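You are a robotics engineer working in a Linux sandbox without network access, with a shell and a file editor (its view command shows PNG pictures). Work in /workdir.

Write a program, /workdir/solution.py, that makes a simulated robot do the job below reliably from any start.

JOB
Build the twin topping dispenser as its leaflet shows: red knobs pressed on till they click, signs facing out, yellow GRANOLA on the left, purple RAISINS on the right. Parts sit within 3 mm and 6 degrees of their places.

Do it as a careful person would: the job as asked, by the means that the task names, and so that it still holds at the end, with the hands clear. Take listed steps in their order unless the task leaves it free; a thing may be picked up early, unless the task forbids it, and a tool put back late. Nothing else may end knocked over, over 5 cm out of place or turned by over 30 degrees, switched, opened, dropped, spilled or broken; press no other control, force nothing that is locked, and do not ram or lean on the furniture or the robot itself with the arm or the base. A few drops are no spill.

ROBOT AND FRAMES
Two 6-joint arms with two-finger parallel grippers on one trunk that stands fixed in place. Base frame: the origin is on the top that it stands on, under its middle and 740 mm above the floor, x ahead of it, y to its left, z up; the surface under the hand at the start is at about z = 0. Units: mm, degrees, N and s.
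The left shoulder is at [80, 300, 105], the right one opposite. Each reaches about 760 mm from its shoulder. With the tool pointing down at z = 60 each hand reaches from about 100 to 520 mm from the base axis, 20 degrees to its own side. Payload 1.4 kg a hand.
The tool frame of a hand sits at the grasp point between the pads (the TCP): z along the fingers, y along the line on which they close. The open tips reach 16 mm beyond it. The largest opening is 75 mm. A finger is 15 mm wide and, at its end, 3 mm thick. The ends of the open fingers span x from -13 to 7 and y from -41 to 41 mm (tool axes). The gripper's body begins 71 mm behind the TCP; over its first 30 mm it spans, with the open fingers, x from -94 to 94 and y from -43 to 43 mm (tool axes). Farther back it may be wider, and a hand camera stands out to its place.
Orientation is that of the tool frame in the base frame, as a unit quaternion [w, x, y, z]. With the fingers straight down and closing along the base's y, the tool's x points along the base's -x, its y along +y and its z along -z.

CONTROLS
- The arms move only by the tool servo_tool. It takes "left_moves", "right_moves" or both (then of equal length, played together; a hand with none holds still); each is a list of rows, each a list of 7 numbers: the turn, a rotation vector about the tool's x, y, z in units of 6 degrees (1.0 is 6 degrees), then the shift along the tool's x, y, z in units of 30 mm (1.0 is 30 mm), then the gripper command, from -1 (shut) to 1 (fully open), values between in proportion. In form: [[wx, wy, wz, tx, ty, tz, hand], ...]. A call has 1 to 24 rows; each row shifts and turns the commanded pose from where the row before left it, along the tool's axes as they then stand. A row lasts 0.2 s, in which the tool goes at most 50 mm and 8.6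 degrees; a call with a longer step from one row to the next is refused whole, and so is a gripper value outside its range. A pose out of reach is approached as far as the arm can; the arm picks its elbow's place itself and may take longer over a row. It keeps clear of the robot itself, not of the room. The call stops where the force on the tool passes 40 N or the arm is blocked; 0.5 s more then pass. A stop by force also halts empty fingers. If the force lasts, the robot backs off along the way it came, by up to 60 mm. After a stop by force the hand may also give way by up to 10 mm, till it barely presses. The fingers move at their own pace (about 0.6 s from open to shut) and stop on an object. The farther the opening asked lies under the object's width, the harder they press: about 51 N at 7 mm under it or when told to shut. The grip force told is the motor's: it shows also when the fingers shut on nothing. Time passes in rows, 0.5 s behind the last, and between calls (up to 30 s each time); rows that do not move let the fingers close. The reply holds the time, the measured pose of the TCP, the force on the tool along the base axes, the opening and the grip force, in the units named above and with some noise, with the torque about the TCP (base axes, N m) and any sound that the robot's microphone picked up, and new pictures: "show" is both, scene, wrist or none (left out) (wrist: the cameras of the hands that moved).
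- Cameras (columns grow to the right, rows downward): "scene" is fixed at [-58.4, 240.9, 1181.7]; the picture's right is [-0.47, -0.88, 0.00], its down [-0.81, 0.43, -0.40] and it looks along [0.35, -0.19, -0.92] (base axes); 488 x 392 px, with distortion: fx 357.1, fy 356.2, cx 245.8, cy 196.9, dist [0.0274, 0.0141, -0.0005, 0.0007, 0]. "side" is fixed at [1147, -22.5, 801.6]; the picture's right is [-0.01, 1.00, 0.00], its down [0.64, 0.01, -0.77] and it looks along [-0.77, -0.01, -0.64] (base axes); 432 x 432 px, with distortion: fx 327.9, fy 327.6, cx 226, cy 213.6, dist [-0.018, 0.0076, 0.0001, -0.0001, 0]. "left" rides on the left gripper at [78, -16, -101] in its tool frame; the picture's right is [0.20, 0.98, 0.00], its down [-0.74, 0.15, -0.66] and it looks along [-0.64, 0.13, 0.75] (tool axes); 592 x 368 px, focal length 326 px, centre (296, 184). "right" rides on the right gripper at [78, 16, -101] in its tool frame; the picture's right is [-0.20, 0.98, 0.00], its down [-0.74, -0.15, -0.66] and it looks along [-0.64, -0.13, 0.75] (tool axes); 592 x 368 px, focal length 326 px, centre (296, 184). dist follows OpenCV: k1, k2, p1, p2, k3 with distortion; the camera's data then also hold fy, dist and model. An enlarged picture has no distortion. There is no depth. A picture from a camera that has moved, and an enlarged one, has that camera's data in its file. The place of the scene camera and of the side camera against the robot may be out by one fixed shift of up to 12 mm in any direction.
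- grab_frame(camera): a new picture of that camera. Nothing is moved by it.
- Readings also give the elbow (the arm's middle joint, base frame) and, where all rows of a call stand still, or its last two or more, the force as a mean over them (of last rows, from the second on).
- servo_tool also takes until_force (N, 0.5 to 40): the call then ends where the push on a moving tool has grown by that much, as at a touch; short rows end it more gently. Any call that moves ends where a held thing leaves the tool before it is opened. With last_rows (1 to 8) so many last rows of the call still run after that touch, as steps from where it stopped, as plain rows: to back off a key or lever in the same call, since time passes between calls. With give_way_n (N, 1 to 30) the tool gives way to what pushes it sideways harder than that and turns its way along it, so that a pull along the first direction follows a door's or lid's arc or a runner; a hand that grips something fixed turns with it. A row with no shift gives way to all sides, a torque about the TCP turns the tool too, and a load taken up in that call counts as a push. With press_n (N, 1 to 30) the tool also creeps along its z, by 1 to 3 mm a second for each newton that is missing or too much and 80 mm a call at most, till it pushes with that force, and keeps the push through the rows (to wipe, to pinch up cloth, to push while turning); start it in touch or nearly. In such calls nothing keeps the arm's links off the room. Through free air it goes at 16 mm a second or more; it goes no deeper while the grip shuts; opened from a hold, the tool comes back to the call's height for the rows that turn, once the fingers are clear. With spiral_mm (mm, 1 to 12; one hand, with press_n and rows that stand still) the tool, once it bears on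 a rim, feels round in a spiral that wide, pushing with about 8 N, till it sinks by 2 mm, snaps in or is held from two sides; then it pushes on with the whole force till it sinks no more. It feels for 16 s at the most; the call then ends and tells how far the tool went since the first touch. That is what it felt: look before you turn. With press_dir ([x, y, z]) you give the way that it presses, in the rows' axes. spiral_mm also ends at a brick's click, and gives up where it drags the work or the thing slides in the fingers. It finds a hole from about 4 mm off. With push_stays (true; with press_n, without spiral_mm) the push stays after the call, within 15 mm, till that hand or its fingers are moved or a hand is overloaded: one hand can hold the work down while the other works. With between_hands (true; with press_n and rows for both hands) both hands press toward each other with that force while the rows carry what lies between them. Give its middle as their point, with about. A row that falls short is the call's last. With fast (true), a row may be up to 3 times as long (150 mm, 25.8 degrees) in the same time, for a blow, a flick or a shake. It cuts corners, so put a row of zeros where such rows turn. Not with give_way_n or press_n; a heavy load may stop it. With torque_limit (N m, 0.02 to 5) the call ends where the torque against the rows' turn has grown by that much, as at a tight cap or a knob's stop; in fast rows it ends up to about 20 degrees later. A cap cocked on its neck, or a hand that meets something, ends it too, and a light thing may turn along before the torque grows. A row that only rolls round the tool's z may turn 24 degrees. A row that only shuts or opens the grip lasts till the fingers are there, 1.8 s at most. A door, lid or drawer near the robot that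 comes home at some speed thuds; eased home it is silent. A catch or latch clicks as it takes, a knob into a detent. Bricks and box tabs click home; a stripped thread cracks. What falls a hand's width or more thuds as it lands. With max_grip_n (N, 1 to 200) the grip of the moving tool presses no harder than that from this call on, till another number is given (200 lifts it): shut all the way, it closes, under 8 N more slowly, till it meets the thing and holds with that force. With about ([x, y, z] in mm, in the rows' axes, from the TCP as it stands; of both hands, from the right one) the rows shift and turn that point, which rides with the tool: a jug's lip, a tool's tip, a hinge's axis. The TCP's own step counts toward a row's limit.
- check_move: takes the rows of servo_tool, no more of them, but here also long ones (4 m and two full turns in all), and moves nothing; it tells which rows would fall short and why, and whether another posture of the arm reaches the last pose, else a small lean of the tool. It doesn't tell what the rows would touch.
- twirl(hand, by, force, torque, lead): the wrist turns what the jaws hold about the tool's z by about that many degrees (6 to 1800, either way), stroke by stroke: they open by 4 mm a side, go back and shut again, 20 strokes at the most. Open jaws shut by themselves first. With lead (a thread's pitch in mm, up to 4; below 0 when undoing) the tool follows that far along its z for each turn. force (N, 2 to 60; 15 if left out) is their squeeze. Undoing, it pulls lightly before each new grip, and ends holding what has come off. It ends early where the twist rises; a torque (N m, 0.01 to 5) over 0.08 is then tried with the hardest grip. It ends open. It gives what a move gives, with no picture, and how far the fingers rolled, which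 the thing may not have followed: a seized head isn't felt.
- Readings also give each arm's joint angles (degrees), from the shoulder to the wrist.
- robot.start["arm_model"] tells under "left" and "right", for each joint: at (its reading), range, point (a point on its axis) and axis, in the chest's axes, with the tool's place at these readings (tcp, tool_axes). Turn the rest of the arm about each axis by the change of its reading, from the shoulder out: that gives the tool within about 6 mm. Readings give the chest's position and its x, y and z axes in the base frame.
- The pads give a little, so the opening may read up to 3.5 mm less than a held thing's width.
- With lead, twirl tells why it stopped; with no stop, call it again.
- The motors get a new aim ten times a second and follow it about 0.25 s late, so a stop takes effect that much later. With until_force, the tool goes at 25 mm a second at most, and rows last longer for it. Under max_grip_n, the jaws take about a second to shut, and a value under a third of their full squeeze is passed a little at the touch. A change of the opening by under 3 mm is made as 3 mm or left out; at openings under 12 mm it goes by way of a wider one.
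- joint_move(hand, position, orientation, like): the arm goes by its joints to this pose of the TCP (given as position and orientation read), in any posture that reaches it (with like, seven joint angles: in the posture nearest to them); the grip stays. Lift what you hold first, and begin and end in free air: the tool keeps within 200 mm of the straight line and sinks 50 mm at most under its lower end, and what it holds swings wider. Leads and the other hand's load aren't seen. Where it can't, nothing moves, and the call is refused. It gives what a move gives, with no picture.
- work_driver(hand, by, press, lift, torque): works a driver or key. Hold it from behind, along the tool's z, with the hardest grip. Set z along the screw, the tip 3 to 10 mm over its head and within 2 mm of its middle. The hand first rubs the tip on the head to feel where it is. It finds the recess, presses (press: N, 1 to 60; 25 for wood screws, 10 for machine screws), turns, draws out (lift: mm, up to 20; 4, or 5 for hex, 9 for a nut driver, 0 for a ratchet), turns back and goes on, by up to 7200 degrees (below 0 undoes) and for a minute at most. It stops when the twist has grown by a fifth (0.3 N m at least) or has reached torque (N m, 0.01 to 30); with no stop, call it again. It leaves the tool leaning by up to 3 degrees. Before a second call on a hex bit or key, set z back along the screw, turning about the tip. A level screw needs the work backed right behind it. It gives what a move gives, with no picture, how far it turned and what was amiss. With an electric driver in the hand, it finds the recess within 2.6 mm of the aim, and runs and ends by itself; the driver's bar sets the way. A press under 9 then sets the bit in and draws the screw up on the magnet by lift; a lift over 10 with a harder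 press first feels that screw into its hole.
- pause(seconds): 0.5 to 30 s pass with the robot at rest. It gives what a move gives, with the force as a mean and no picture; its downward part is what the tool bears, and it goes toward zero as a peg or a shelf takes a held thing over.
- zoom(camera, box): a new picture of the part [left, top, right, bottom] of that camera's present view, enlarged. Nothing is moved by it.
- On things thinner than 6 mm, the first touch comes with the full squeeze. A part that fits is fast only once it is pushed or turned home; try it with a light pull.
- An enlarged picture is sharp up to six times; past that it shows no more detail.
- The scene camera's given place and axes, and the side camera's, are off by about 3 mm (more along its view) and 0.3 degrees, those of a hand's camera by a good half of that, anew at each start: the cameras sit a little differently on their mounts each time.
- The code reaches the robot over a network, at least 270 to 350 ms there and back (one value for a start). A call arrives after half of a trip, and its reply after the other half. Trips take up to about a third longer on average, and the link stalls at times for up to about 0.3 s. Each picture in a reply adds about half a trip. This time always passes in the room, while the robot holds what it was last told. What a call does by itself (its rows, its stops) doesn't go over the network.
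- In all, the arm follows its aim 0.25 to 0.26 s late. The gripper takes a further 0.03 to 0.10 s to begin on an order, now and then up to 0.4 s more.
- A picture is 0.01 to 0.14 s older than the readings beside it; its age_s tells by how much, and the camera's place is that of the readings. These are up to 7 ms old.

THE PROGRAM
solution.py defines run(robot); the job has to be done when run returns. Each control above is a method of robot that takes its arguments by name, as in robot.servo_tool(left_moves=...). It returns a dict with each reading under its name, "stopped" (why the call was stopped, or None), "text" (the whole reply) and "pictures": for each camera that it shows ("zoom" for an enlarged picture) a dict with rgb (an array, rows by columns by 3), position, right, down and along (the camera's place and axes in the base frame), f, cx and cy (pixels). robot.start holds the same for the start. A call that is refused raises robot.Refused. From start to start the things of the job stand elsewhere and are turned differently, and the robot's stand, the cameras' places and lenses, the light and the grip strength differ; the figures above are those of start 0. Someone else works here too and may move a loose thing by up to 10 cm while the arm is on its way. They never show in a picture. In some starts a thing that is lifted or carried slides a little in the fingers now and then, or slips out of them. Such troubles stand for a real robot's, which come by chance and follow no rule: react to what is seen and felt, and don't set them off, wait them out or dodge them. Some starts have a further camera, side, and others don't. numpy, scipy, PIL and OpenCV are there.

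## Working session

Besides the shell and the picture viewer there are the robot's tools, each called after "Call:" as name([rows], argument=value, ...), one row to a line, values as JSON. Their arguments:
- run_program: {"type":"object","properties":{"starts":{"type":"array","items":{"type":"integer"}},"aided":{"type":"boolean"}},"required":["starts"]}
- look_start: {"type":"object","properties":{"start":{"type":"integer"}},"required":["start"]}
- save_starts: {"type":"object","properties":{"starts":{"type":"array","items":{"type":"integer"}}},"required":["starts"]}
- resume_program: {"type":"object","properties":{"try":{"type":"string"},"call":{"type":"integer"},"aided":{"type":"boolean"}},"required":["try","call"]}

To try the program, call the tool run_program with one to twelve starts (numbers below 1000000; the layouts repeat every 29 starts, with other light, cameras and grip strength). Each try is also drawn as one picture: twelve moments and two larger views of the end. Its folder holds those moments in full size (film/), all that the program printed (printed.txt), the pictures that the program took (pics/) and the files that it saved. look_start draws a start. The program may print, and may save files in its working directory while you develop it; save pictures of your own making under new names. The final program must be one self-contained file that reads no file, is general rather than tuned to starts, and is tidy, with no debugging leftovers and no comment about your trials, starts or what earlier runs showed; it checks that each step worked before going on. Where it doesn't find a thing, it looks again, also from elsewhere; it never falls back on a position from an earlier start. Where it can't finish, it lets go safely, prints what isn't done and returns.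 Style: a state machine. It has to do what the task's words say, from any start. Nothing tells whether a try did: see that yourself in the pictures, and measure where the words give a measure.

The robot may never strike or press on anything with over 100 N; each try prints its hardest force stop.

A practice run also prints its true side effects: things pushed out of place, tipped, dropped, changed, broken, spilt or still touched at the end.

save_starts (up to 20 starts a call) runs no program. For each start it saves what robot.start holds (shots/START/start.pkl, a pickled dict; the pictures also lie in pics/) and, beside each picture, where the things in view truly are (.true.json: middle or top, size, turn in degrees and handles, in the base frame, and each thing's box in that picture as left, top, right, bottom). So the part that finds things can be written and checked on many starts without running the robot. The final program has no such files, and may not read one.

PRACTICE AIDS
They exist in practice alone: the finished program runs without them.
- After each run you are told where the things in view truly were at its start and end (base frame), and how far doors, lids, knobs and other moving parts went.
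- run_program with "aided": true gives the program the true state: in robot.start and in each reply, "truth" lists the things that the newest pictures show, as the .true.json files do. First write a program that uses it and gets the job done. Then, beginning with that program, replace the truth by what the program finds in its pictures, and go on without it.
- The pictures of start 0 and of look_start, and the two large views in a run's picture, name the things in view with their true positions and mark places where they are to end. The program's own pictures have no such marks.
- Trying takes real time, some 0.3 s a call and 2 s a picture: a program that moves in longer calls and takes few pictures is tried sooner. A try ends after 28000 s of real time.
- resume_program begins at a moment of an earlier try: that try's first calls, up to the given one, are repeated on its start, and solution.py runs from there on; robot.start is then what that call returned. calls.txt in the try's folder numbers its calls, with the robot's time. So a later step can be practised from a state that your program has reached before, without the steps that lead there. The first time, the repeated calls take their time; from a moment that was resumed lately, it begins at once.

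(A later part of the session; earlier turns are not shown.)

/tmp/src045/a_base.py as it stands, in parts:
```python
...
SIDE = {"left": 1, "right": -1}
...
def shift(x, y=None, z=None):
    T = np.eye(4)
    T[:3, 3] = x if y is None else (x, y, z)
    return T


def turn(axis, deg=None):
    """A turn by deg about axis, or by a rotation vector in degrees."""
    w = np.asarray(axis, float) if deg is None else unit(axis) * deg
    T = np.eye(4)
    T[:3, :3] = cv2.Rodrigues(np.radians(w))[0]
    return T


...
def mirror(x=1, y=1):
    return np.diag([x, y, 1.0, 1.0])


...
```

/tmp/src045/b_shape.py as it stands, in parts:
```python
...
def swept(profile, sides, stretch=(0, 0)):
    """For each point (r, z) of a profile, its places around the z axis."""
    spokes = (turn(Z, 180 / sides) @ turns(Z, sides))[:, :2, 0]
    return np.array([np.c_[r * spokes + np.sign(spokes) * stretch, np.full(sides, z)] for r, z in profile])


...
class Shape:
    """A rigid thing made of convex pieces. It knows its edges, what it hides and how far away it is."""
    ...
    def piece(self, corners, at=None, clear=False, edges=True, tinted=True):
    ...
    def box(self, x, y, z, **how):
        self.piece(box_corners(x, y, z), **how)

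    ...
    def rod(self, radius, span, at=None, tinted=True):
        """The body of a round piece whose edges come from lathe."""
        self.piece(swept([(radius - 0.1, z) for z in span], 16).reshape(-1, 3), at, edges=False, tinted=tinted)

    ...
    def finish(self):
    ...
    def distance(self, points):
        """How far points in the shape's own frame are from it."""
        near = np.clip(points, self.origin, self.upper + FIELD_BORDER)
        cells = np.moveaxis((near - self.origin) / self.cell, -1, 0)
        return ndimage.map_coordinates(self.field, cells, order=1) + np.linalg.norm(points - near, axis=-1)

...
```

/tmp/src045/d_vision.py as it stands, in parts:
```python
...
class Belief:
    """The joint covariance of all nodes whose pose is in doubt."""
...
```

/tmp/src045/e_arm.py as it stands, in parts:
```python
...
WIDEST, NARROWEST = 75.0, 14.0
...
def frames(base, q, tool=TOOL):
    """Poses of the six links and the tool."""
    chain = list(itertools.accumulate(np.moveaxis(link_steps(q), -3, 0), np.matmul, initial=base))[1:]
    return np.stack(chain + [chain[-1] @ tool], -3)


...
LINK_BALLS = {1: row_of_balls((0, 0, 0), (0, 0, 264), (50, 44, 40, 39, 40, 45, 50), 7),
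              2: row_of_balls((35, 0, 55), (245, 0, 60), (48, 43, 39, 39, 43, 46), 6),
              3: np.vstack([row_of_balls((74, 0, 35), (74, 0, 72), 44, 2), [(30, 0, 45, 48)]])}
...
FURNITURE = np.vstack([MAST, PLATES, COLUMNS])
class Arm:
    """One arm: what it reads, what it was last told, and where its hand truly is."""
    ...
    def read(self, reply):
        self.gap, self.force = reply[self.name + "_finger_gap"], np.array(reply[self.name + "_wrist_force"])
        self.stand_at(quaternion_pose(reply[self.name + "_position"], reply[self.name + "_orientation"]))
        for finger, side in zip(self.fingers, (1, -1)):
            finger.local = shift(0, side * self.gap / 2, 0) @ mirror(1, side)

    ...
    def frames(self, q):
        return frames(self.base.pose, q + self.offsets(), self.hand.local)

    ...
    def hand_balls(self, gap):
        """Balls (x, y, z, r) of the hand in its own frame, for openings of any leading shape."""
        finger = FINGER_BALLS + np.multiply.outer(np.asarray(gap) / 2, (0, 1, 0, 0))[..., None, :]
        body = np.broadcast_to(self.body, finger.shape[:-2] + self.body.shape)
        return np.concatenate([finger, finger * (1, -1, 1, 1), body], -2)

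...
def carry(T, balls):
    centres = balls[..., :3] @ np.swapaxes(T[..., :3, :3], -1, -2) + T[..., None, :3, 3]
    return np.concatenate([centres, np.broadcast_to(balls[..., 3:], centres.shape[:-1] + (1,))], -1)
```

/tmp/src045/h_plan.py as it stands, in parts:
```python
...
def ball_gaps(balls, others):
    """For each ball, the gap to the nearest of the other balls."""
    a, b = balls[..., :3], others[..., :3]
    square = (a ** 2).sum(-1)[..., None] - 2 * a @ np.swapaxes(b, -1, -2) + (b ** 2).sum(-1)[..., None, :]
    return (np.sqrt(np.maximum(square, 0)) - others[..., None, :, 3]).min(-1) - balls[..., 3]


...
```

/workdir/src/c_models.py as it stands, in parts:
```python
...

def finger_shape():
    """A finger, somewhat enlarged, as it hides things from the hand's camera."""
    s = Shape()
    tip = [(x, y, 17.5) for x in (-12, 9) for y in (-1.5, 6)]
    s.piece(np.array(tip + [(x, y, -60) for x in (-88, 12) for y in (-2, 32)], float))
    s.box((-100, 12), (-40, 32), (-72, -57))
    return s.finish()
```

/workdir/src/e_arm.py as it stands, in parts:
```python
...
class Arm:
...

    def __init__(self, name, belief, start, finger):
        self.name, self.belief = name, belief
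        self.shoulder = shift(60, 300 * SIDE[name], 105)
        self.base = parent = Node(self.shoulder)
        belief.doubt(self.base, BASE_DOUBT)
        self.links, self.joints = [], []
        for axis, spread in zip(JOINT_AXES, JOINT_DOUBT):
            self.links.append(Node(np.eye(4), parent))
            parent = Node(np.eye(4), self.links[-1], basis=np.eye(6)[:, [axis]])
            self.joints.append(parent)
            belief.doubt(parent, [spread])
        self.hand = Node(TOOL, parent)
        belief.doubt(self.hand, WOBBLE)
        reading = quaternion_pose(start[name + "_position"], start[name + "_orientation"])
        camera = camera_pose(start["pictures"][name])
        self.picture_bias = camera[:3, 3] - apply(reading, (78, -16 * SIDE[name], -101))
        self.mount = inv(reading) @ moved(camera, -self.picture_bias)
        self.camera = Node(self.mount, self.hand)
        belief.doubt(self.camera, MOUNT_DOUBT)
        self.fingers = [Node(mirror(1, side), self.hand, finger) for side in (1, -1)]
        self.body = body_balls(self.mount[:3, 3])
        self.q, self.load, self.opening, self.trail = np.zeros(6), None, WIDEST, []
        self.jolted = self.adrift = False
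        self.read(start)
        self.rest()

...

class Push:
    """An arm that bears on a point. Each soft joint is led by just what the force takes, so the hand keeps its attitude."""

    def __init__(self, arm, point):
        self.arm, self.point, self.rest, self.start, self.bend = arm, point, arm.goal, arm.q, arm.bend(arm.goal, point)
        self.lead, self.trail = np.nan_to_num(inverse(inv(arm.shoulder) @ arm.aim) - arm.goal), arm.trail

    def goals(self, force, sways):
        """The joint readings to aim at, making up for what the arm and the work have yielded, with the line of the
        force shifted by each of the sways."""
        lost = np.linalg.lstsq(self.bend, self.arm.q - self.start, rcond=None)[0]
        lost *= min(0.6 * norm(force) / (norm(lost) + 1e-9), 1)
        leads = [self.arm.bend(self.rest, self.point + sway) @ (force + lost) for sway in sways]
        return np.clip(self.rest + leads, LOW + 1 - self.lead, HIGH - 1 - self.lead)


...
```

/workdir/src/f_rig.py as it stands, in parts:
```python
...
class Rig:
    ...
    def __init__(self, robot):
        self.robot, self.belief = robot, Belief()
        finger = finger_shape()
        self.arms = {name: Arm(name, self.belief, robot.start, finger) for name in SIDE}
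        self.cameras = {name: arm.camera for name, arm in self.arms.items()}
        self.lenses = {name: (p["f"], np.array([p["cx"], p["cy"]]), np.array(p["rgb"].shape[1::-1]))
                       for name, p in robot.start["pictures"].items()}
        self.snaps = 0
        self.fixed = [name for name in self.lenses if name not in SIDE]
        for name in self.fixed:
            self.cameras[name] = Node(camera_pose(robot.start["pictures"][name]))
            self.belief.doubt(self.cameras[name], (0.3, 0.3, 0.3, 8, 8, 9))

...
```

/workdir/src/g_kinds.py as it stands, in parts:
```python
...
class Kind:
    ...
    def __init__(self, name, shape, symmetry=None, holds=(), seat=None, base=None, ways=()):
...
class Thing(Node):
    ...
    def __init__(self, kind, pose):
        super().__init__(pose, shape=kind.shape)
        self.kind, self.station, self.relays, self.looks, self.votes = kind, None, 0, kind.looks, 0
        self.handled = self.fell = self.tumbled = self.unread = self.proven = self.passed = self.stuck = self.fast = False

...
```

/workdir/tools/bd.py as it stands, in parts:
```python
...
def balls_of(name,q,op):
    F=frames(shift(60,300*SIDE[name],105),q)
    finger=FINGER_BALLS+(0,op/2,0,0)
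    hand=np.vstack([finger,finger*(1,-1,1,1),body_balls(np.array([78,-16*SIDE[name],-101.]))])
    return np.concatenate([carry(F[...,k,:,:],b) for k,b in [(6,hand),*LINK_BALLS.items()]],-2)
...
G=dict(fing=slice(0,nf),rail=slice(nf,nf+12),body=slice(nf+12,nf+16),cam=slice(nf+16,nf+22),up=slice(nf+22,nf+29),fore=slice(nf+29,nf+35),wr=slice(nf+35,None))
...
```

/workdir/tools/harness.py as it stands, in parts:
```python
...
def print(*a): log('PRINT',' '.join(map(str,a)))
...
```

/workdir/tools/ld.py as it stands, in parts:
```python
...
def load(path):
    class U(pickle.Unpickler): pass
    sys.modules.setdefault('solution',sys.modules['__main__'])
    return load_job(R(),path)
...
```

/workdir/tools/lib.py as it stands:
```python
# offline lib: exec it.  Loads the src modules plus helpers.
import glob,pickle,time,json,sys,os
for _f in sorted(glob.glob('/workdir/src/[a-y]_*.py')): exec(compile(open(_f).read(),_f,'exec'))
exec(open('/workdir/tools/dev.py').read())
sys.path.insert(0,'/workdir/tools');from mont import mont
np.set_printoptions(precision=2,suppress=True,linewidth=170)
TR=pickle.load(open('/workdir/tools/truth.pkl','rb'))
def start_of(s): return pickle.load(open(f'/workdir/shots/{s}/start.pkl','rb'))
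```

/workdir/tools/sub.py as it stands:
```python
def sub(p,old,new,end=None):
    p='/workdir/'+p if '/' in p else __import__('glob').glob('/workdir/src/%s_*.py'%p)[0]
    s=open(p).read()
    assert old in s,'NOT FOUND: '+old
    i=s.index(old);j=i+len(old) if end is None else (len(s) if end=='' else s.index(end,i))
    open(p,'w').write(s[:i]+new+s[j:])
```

```bash
cd /workdir; cat src/b_shape.py | sed -n 1,178p
```

```text
# ---------------------------------------------------------------- shapes

EDGE_STEP = 2.0
FIELD_BORDER = 36.0


def box_corners(x, y, z):
    return np.array(list(itertools.product(x, y, z)), float)


def prism(outline, axis, span):
    """Corners of an outline in the two other axes, drawn out along one axis."""
    return np.array([np.insert(np.array(p, float), axis, s) for p in outline for s in span])


def swept(profile, sides, stretch=(0, 0)):
    """For each point (r, z) of a profile, its places around the z axis."""
    spokes = (turn(Z, 180 / sides) @ turns(Z, sides))[:, :2, 0]
    return np.array([np.c_[r * spokes + np.sign(spokes) * stretch, np.full(sides, z)] for r, z in profile])


def spread_out(points, count):
    """So many of the points, each as far as can be from those before."""
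    chosen = [int(np.argmax(np.linalg.norm(points - points.mean(0), axis=1)))]
    distance = np.full(len(points), np.inf)
    while len(chosen) < count:
        distance = np.minimum(distance, np.linalg.norm(points - points[chosen[-1]], axis=1))
        chosen.append(int(np.argmax(distance)))
    return points[chosen]


def pierce(planes, eye, rays):
    """Which rays from the eye meet a convex piece before they end."""
    rate = planes[:, :3] @ rays.T
    rate[np.abs(rate) < 1e-6] = 1e-6
    meet = -(planes[:, :3] @ eye + planes[:, 3]).astype(np.float32)[:, None] / rate
    return np.where(rate < 0, meet, 0).max(0, initial=0) < np.where(rate > 0, meet, 1).min(0, initial=1)


class Shape:
    """A rigid thing made of convex pieces. It knows its edges, what it hides and how far away it is."""

    def __init__(self, tint=None):
        self.tint = tint
        self.corners, self.lines, self.pieces, self.inner = [], [], [], []

    def piece(self, corners, at=None, clear=False, edges=True, tinted=True):
        corners = corners if at is None else apply(at, corners)
        hull = ConvexHull(corners)
        planes = hull.equations
        self.pieces.append((np.unique(planes.round(5), axis=0), not clear, corners))
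        if tinted:
            mix = np.random.default_rng(len(self.pieces)).dirichlet([0.3] * len(corners), int(hull.area / 40) + 1)
            self.inner.extend(mix @ corners)
        first = len(self.corners)
        self.corners.extend(corners)
        for face, others in enumerate(hull.neighbors if edges else []):
            for k, other in enumerate(others):
                n1, n2 = planes[face, :3], planes[other, :3]
                if face < other and n1 @ n2 < 0.9999:
                    i, j = np.delete(hull.simplices[face], k) + first
                    self.lines.append((i, j, n1, n2, n1 @ n2 > 0.94, clear, True))

    def box(self, x, y, z, **how):
        self.piece(box_corners(x, y, z), **how)

    def lathe(self, profile, at=None, sides=24, stretch=(0, 0)):
        """Edges of a body of revolution, its quarters drawn apart by stretch. The profile (r, z) runs with the
        material on its left; where it bends by little, only the outline shows."""
        at = np.eye(4) if at is None else at
        first = len(self.corners)
        self.corners.extend(apply(at, swept(profile, sides, stretch).reshape(-1, 3)))
        run = unit(np.diff(profile, axis=0))

        def normal(band, k):
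            a = (k + 1) * 2 * np.pi / sides
            return at[:3, :3] @ (run[band, 1] * np.cos(a), run[band, 1] * np.sin(a), -run[band, 0])

        for band, k in itertools.product(range(len(run)), range(sides)):
            i = first + band * sides + k
            if band:
                j, rounded = first + band * sides + (k + 1) % sides, run[band - 1] @ run[band] > 0.85
                self.lines.append((i, j, normal(band - 1, k), normal(band, k), rounded, False, False))
            if run[band, 1] > 0.2:
                self.lines.append((i, i + sides, normal(band, k - 1), normal(band, k), True, False, False))

    def rod(self, radius, span, at=None, tinted=True):
        """The body of a round piece whose edges come from lathe."""
        self.piece(swept([(radius - 0.1, z) for z in span], 16).reshape(-1, 3), at, edges=False, tinted=tinted)

    def ring(self, profile, sides=12, stretch=(0, 0)):
        """The body of a hollow round piece with a convex profile (r, z)."""
        points = swept(profile, sides, stretch)
        for k in range(sides):
            self.piece(points[:, [k - 1, k]].reshape(-1, 3), edges=False)

    def finish(self):
        V = np.array(self.corners)
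        self.lower, self.upper = V.min(0), V.max(0)
        self.middle, self.radius = (self.lower + self.upper) / 2, norm(self.upper - self.lower) / 2
        self.hull = V[ConvexHull(V).vertices]
        opaque = [p for p in self.pieces if p[1]]
        self.hiders = [p[0].astype(np.float32) for p in opaque]
        self.hider_middles = np.array([(p[2].max(0) + p[2].min(0)) / 2 for p in opaque])
        self.hider_radii = np.array([norm(np.ptp(p[2], axis=0)) / 2 for p in opaque])
        self.panes = [p[0].astype(np.float32) for p in self.pieces if not p[1]]
        self.sample_edges(V)
        self.skin = spread_out(np.vstack([self.points, self.inner]), int(15 + 0.7 * self.radius))
        self.inner = np.random.default_rng(0).permutation(np.array(self.inner))[:40]
        self.sample_distances()
        return self

    def sample_edges(self, V):
        """Put points along the edges, leaving out those that are seams or lie inside."""
        i, j, n1, n2, smooth, clear, hulled = (np.array(c) for c in zip(*self.lines))
        length = np.linalg.norm(V[i] - V[j], axis=1)
        count = np.where(length < 1.2, 0, np.maximum(1, length // EDGE_STEP)).astype(int)
        line = np.repeat(np.arange(len(i)), count)
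        along = (np.concatenate([np.arange(c) for c in count]) + 0.5) / count[line]
        points = V[i[line]] + along[:, None] * (V[j] - V[i])[line]
        run, out = unit(V[j] - V[i])[line], unit(n1 + n2)[line]
        angles = np.radians(np.arange(3, 360, 10))[:, None, None]
        ring = points + 0.12 * (np.cos(angles) * out + np.sin(angles) * cross(run, out))
        filled = np.zeros(ring.shape[:2], bool)
        for planes, _, corners in self.pieces:
            near = np.all((points > corners.min(0) - 0.2) & (points < corners.max(0) + 0.2), axis=1)
            filled[:, near] |= (ring[:, near] @ planes[:, :3].T + planes[:, 3]).max(-1) < 1e-4
        share = filled.mean(0)
        keep = ~hulled[line] | (np.abs(share - 0.5) > 0.04) & (share < 0.9) | smooth[line] & (share < 0.55)
        hollow = hulled[line] & (share > 0.55)
        free = -(filled * 1.0 - 0.5)[:, :, None] * (ring - points)
        out = np.where(hollow[:, None], unit(free.sum(0)), out)
        self.points, self.run, self.out, self.hollow = points[keep], run[keep], out[keep], hollow[keep]
        self.line, self.along = line[keep], along[keep]
        self.n1, self.n2, self.smooth, self.clear = (a[self.line] for a in (n1, n2, smooth, clear))
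        self.rank = (np.arange(len(self.line)) * 0.618034) % 1

    def sample_distances(self):
        """A grid of distances: from the pieces' faces close by, from the nearest filled cell farther off."""
        self.cell = float(np.clip(self.radius / 45, 2.0, 7.0))
        self.origin = self.lower - FIELD_BORDER
        size = ((self.upper + FIELD_BORDER - self.origin) / self.cell).astype(int) + 2
        near = np.full(size, 99, np.float32)
        for planes, _, corners in self.pieces:
            low, high = (((c - self.origin) / self.cell).astype(int) for c in (corners.min(0), corners.max(0)))
            part = tuple(slice(a - 3, b + 5) for a, b in zip(low, high))
            grid = np.moveaxis(np.mgrid[part], 0, -1) * self.cell + self.origin
            near[part] = np.minimum(near[part], (grid @ planes[:, :3].T + planes[:, 3]).max(-1))
        far = ndimage.distance_transform_edt(near > 0.5 * self.cell).astype(np.float32) * self.cell
        self.field = np.where(near < 2 * self.cell, np.where(far > near + self.cell, far - 0.5 * self.cell, near), far)

    def distance(self, points):
        """How far points in the shape's own frame are from it."""
        near = np.clip(points, self.origin, self.upper + FIELD_BORDER)
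        cells = np.moveaxis((near - self.origin) / self.cell, -1, 0)
        return ndimage.map_coordinates(self.field, cells, order=1) + np.linalg.norm(points - near, axis=-1)

    def hides(self, eye, points):
        """Which of the points lie behind this shape as seen from the eye, all in its own frame."""
        hidden = np.zeros(len(points), bool)
        rays = (points - eye).astype(np.float32)
        reach = np.linalg.norm(rays, axis=1)
        offset = self.hider_middles - eye
        ahead = offset @ (rays / reach[:, None]).T
        radii = self.hider_radii[:, None]
        close = ((offset ** 2).sum(1)[:, None] - ahead ** 2 < radii ** 2) & (ahead - radii < reach)
        for k in np.flatnonzero(close.any(1)):
            which = np.flatnonzero(close[k] & ~hidden)
            hidden[which] = pierce(self.hiders[k], eye, rays[which])
        return hidden

    def veils(self, eye, points):
        """Which of the points show only dimly, through a clear wall."""
        dim = np.zeros(len(points), bool)
        for planes in self.panes:
            dim |= pierce(planes, eye, points - eye)
        return dim
```

```bash
cd /workdir; python - <<'E'
exec(open('/workdir/tools/sub.py').read())
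sub('c','''def finger_shape():''','''def guarded_shape():
    """The arms' feet and the mast, as the robot keeps its arms off them."""
    s = Shape()
    for side in (mirror(1, 1), mirror(1, -1)):
        s.box((26, 96), (192, 405), (0, 60), at=side)
    s.piece(swept([(44, 0), (44, 56), (30, 100)], 8).reshape(-1, 3), shift(6, 0, 0))
    s.rod(18, (0, 680), shift(14.5, 0, 60) @ turn(Y, -19.6))
    return s.finish()


def finger_shape():''')
sub('e','''    def __init__(self, name, belief, start, finger):
        self.name, self.belief = name, belief''','''    def __init__(self, name, belief, start, finger, guarded):
        self.name, self.belief, self.guarded = name, belief, guarded''')
sub('e','''

class Push:''','''
    def berth(self, q):
        """For each posture, the gap that is left before the robot bars it. It goes by its readings and an open hand."""
        F = frames(self.shoulder, q)
        hand, upper, fore = (carry(F[..., k, :, :], balls) for k, balls in ((6, self.hand_balls(WIDEST)), (1, LINK_BALLS[1]), (2, LINK_BALLS[2])))
        hand[..., 3] -= np.where(hand[..., 3] > 15, 3, 0)
        balls = np.concatenate([hand, fore + (0, 0, 0, 5)], -2)
        return np.minimum((self.guarded.distance(balls[..., :3]) - balls[..., 3]).min(-1), ball_gaps(hand, upper).min(-1))


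class Push:''')
sub('f','''        finger = finger_shape()
        self.arms = {name: Arm(name, self.belief, robot.start, finger) for name in SIDE}''','''        shapes = finger_shape(), guarded_shape()
        self.arms = {name: Arm(name, self.belief, robot.start, *shapes) for name in SIDE}''')
E
cat > /tmp/a.py <<'E'
exec(open('/workdir/tools/bd.py').read())
import time
t0=time.time();gs=guarded_shape();print(time.time()-t0,gs.field.shape)
start=pickle.load(open('/workdir/shots/0/start.pkl','rb'))
arms={n:Arm(n,Belief(),start,finger_shape(),gs) for n in SIDE}
g=np.array([arms[s['arm']].berth(s['qb']) for s in B]);bad=np.array([s['bad'] for s in B])>0
out=collections.defaultdict(list)
for s,v in zip(B,g):
    if not s['bad']: continue
    b=balls_of(s['arm'],s['qb'],75);d=gs.distance(b[:,:3])-b[:,3];d[G['up']]=999;u=ball_gaps(b[:nf+22],b[G['up']]);j=d.argmin()
    name=lambda j:next(k for k,sl in G.items() if j in range(999)[sl])
    out[('upper',name(u.argmin())) if u.min()<d.min() else ('base' if abs(b[j,1])>130 else 'foot' if b[j,2]<110 else 'pole',name(j))].append(v)
for k,v in sorted(out.items()): print(k,len(v),np.percentile(v,[0,5,25,50,75,95,100]).round())
print([(g[~bad]<t).sum() for t in(0,-3,-6,-10)])
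q=np.array([s['qb'] for s in B]);t0=time.time();arms['left'].berth(q);print(len(q),time.time()-t0);t0=time.time();b=arms['left'].balls(q,50.);ball_gaps(b[:,::2],FURNITURE);print(time.time()-t0)
E
python /tmp/a.py; grep -n "body_gaps" src/*.py; grep -n "Arm(\|finger_shape" tools/*.py | cut -c1-160
```

```text
0.242356538772583 (58, 128, 113)
('base', 'body') 2 [-3. -3. -2.  0.  2.  3.  4.]
('base', 'cam') 17 [-10.  -9.  -6.  -5.  -1.   4.   8.]
('base', 'fing') 237 [-7. -5. -2. -0.  2.  6.  8.]
('base', 'rail') 3 [-4. -4. -4. -4. -4. -3. -3.]
('foot', 'cam') 11 [-9. -8. -3. -3. -1.  3.  4.]
('foot', 'fing') 67 [-9. -6. -3. -0.  2.  6.  9.]
('foot', 'rail') 4 [-6. -6. -5. -4. -4. -3. -3.]
('foot', 'wr') 1 [3. 3. 3. 3. 3. 3. 3.]
('pole', 'body') 2 [1. 1. 2. 2. 3. 3. 4.]
('pole', 'cam') 81 [-8. -5. -3. -2. -0.  2.  3.]
('pole', 'fing') 150 [-5. -1.  2.  2.  4.  5.  6.]
('pole', 'fore') 4 [-5. -4. -3. -2. -0.  0.  1.]
('pole', 'rail') 40 [-7. -5. -2. -1.  0.  3.  4.]
('pole', 'wr') 13 [-1.  0.  4.  8. 10. 26. 41.]
('upper', 'body') 1 [-5. -5. -5. -5. -5. -5. -5.]
('upper', 'cam') 114 [-9. -7. -3. -1.  2.  6.  9.]
('upper', 'fing') 169 [-7. -3. -1.  1.  3.  5.  8.]
('upper', 'rail') 8 [-8. -6. -3. -2.  0.  1.  1.]
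[np.int64(431), np.int64(167), np.int64(42), np.int64(0)]
4214 0.21873784065246582
0.2739126682281494
src/h_plan.py:125:    def body_gaps(self, arm, balls):
src/h_plan.py:139:        return np.stack([self.table_gaps(arm, balls), self.body_gaps(arm, balls),
src/h_plan.py:344:                + 5 * ramp(-bench.body_gaps(arm, arm.balls(led, 0.0)), -15, 20)
src/h_plan.py:357:            gap = np.minimum(gap, bench.body_gaps(arm, balls).min(1) - 3)
src/h_plan.py:457:        part = part[np.all(np.minimum(bench.table_gaps(arm, balls), bench.body_gaps(arm, balls)) > (6.5, 10), axis=1)]
src/h_plan.py:458:        part = part[bench.body_gaps(arm, arm.balls(led[part], 0.0)) > 0]
tools/harness.py:161:    if not _KF: _KF.extend((make_kinds(),finger_shape()))
tools/t1.py:7:B=Belief();arms={h:Arm(h,B,st,SH['finger']) for h in SIDE}
```

```bash
cd /workdir && wc -l src/*.py && diff -r /tmp/src045 src | head -150
```

```text
   126 src/a_base.py
   178 src/b_shape.py
   144 src/c_models.py
   374 src/d_vision.py
   236 src/e_arm.py
   220 src/f_rig.py
   162 src/g_kinds.py
   532 src/h_plan.py
   395 src/i_sight.py
   767 src/j_job.py
  3134 total
diff -r /tmp/src045/c_models.py src/c_models.py
127a128,137
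> def guarded_shape():
>     """The arms' feet and the mast, as the robot keeps its arms off them."""
>     s = Shape()
>     for side in (mirror(1, 1), mirror(1, -1)):
>         s.box((26, 96), (192, 405), (0, 60), at=side)
>     s.piece(swept([(44, 0), (44, 56), (30, 100)], 8).reshape(-1, 3), shift(6, 0, 0))
>     s.rod(18, (0, 680), shift(14.5, 0, 60) @ turn(Y, -19.6))
>     return s.finish()
> 
> 
diff -r /tmp/src045/e_arm.py src/e_arm.py
97,98c97,98
<     def __init__(self, name, belief, start, finger):
<         self.name, self.belief = name, belief
---
>     def __init__(self, name, belief, start, finger, guarded):
>         self.name, self.belief, self.guarded = name, belief, guarded
206a207,214
> 
>     def berth(self, q):
>         """For each posture, the gap that is left before the robot bars it. It goes by its readings and an open hand."""
>         F = frames(self.shoulder, q)
>         hand, upper, fore = (carry(F[..., k, :, :], balls) for k, balls in ((6, self.hand_balls(WIDEST)), (1, LINK_BALLS[1]), (2, LINK_BALLS[2])))
>         hand[..., 3] -= np.where(hand[..., 3] > 15, 3, 0)
>         balls = np.concatenate([hand, fore + (0, 0, 0, 5)], -2)
>         return np.minimum((self.guarded.distance(balls[..., :3]) - balls[..., 3]).min(-1), ball_gaps(hand, upper).min(-1))
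diff -r /tmp/src045/f_rig.py src/f_rig.py
56,57c56,57
<         finger = finger_shape()
<         self.arms = {name: Arm(name, self.belief, robot.start, finger) for name in SIDE}
---
>         shapes = finger_shape(), guarded_shape()
>         self.arms = {name: Arm(name, self.belief, robot.start, *shapes) for name in SIDE}
diff -r /tmp/src045/g_kinds.py src/g_kinds.py
39,41c39,41
< def downward(heights, drops=(0,)):
<     """Ways straight down, one for each height at which the part may be let go."""
<     return [[(0, 0, h) for h in (*heights, drop)] for drop in drops]
---
> def downward(heights, drops=(0,), forward=0):
>     """Ways straight down, one for each height at which the part may be let go, there so far toward the front."""
>     return [[*((0, 0, h) for h in heights), (0, -forward, drop)] for drop in drops]
99a100
>     """A chute is left at the front of its hole, where its rim has to bear the housing with the knob's weight."""
121c122
<              downward((62, 31, 23), (0, 8, 12, 16))),
---
>              downward((62, 31, 23), (0, 8, 12, 16), 0.9)),
```

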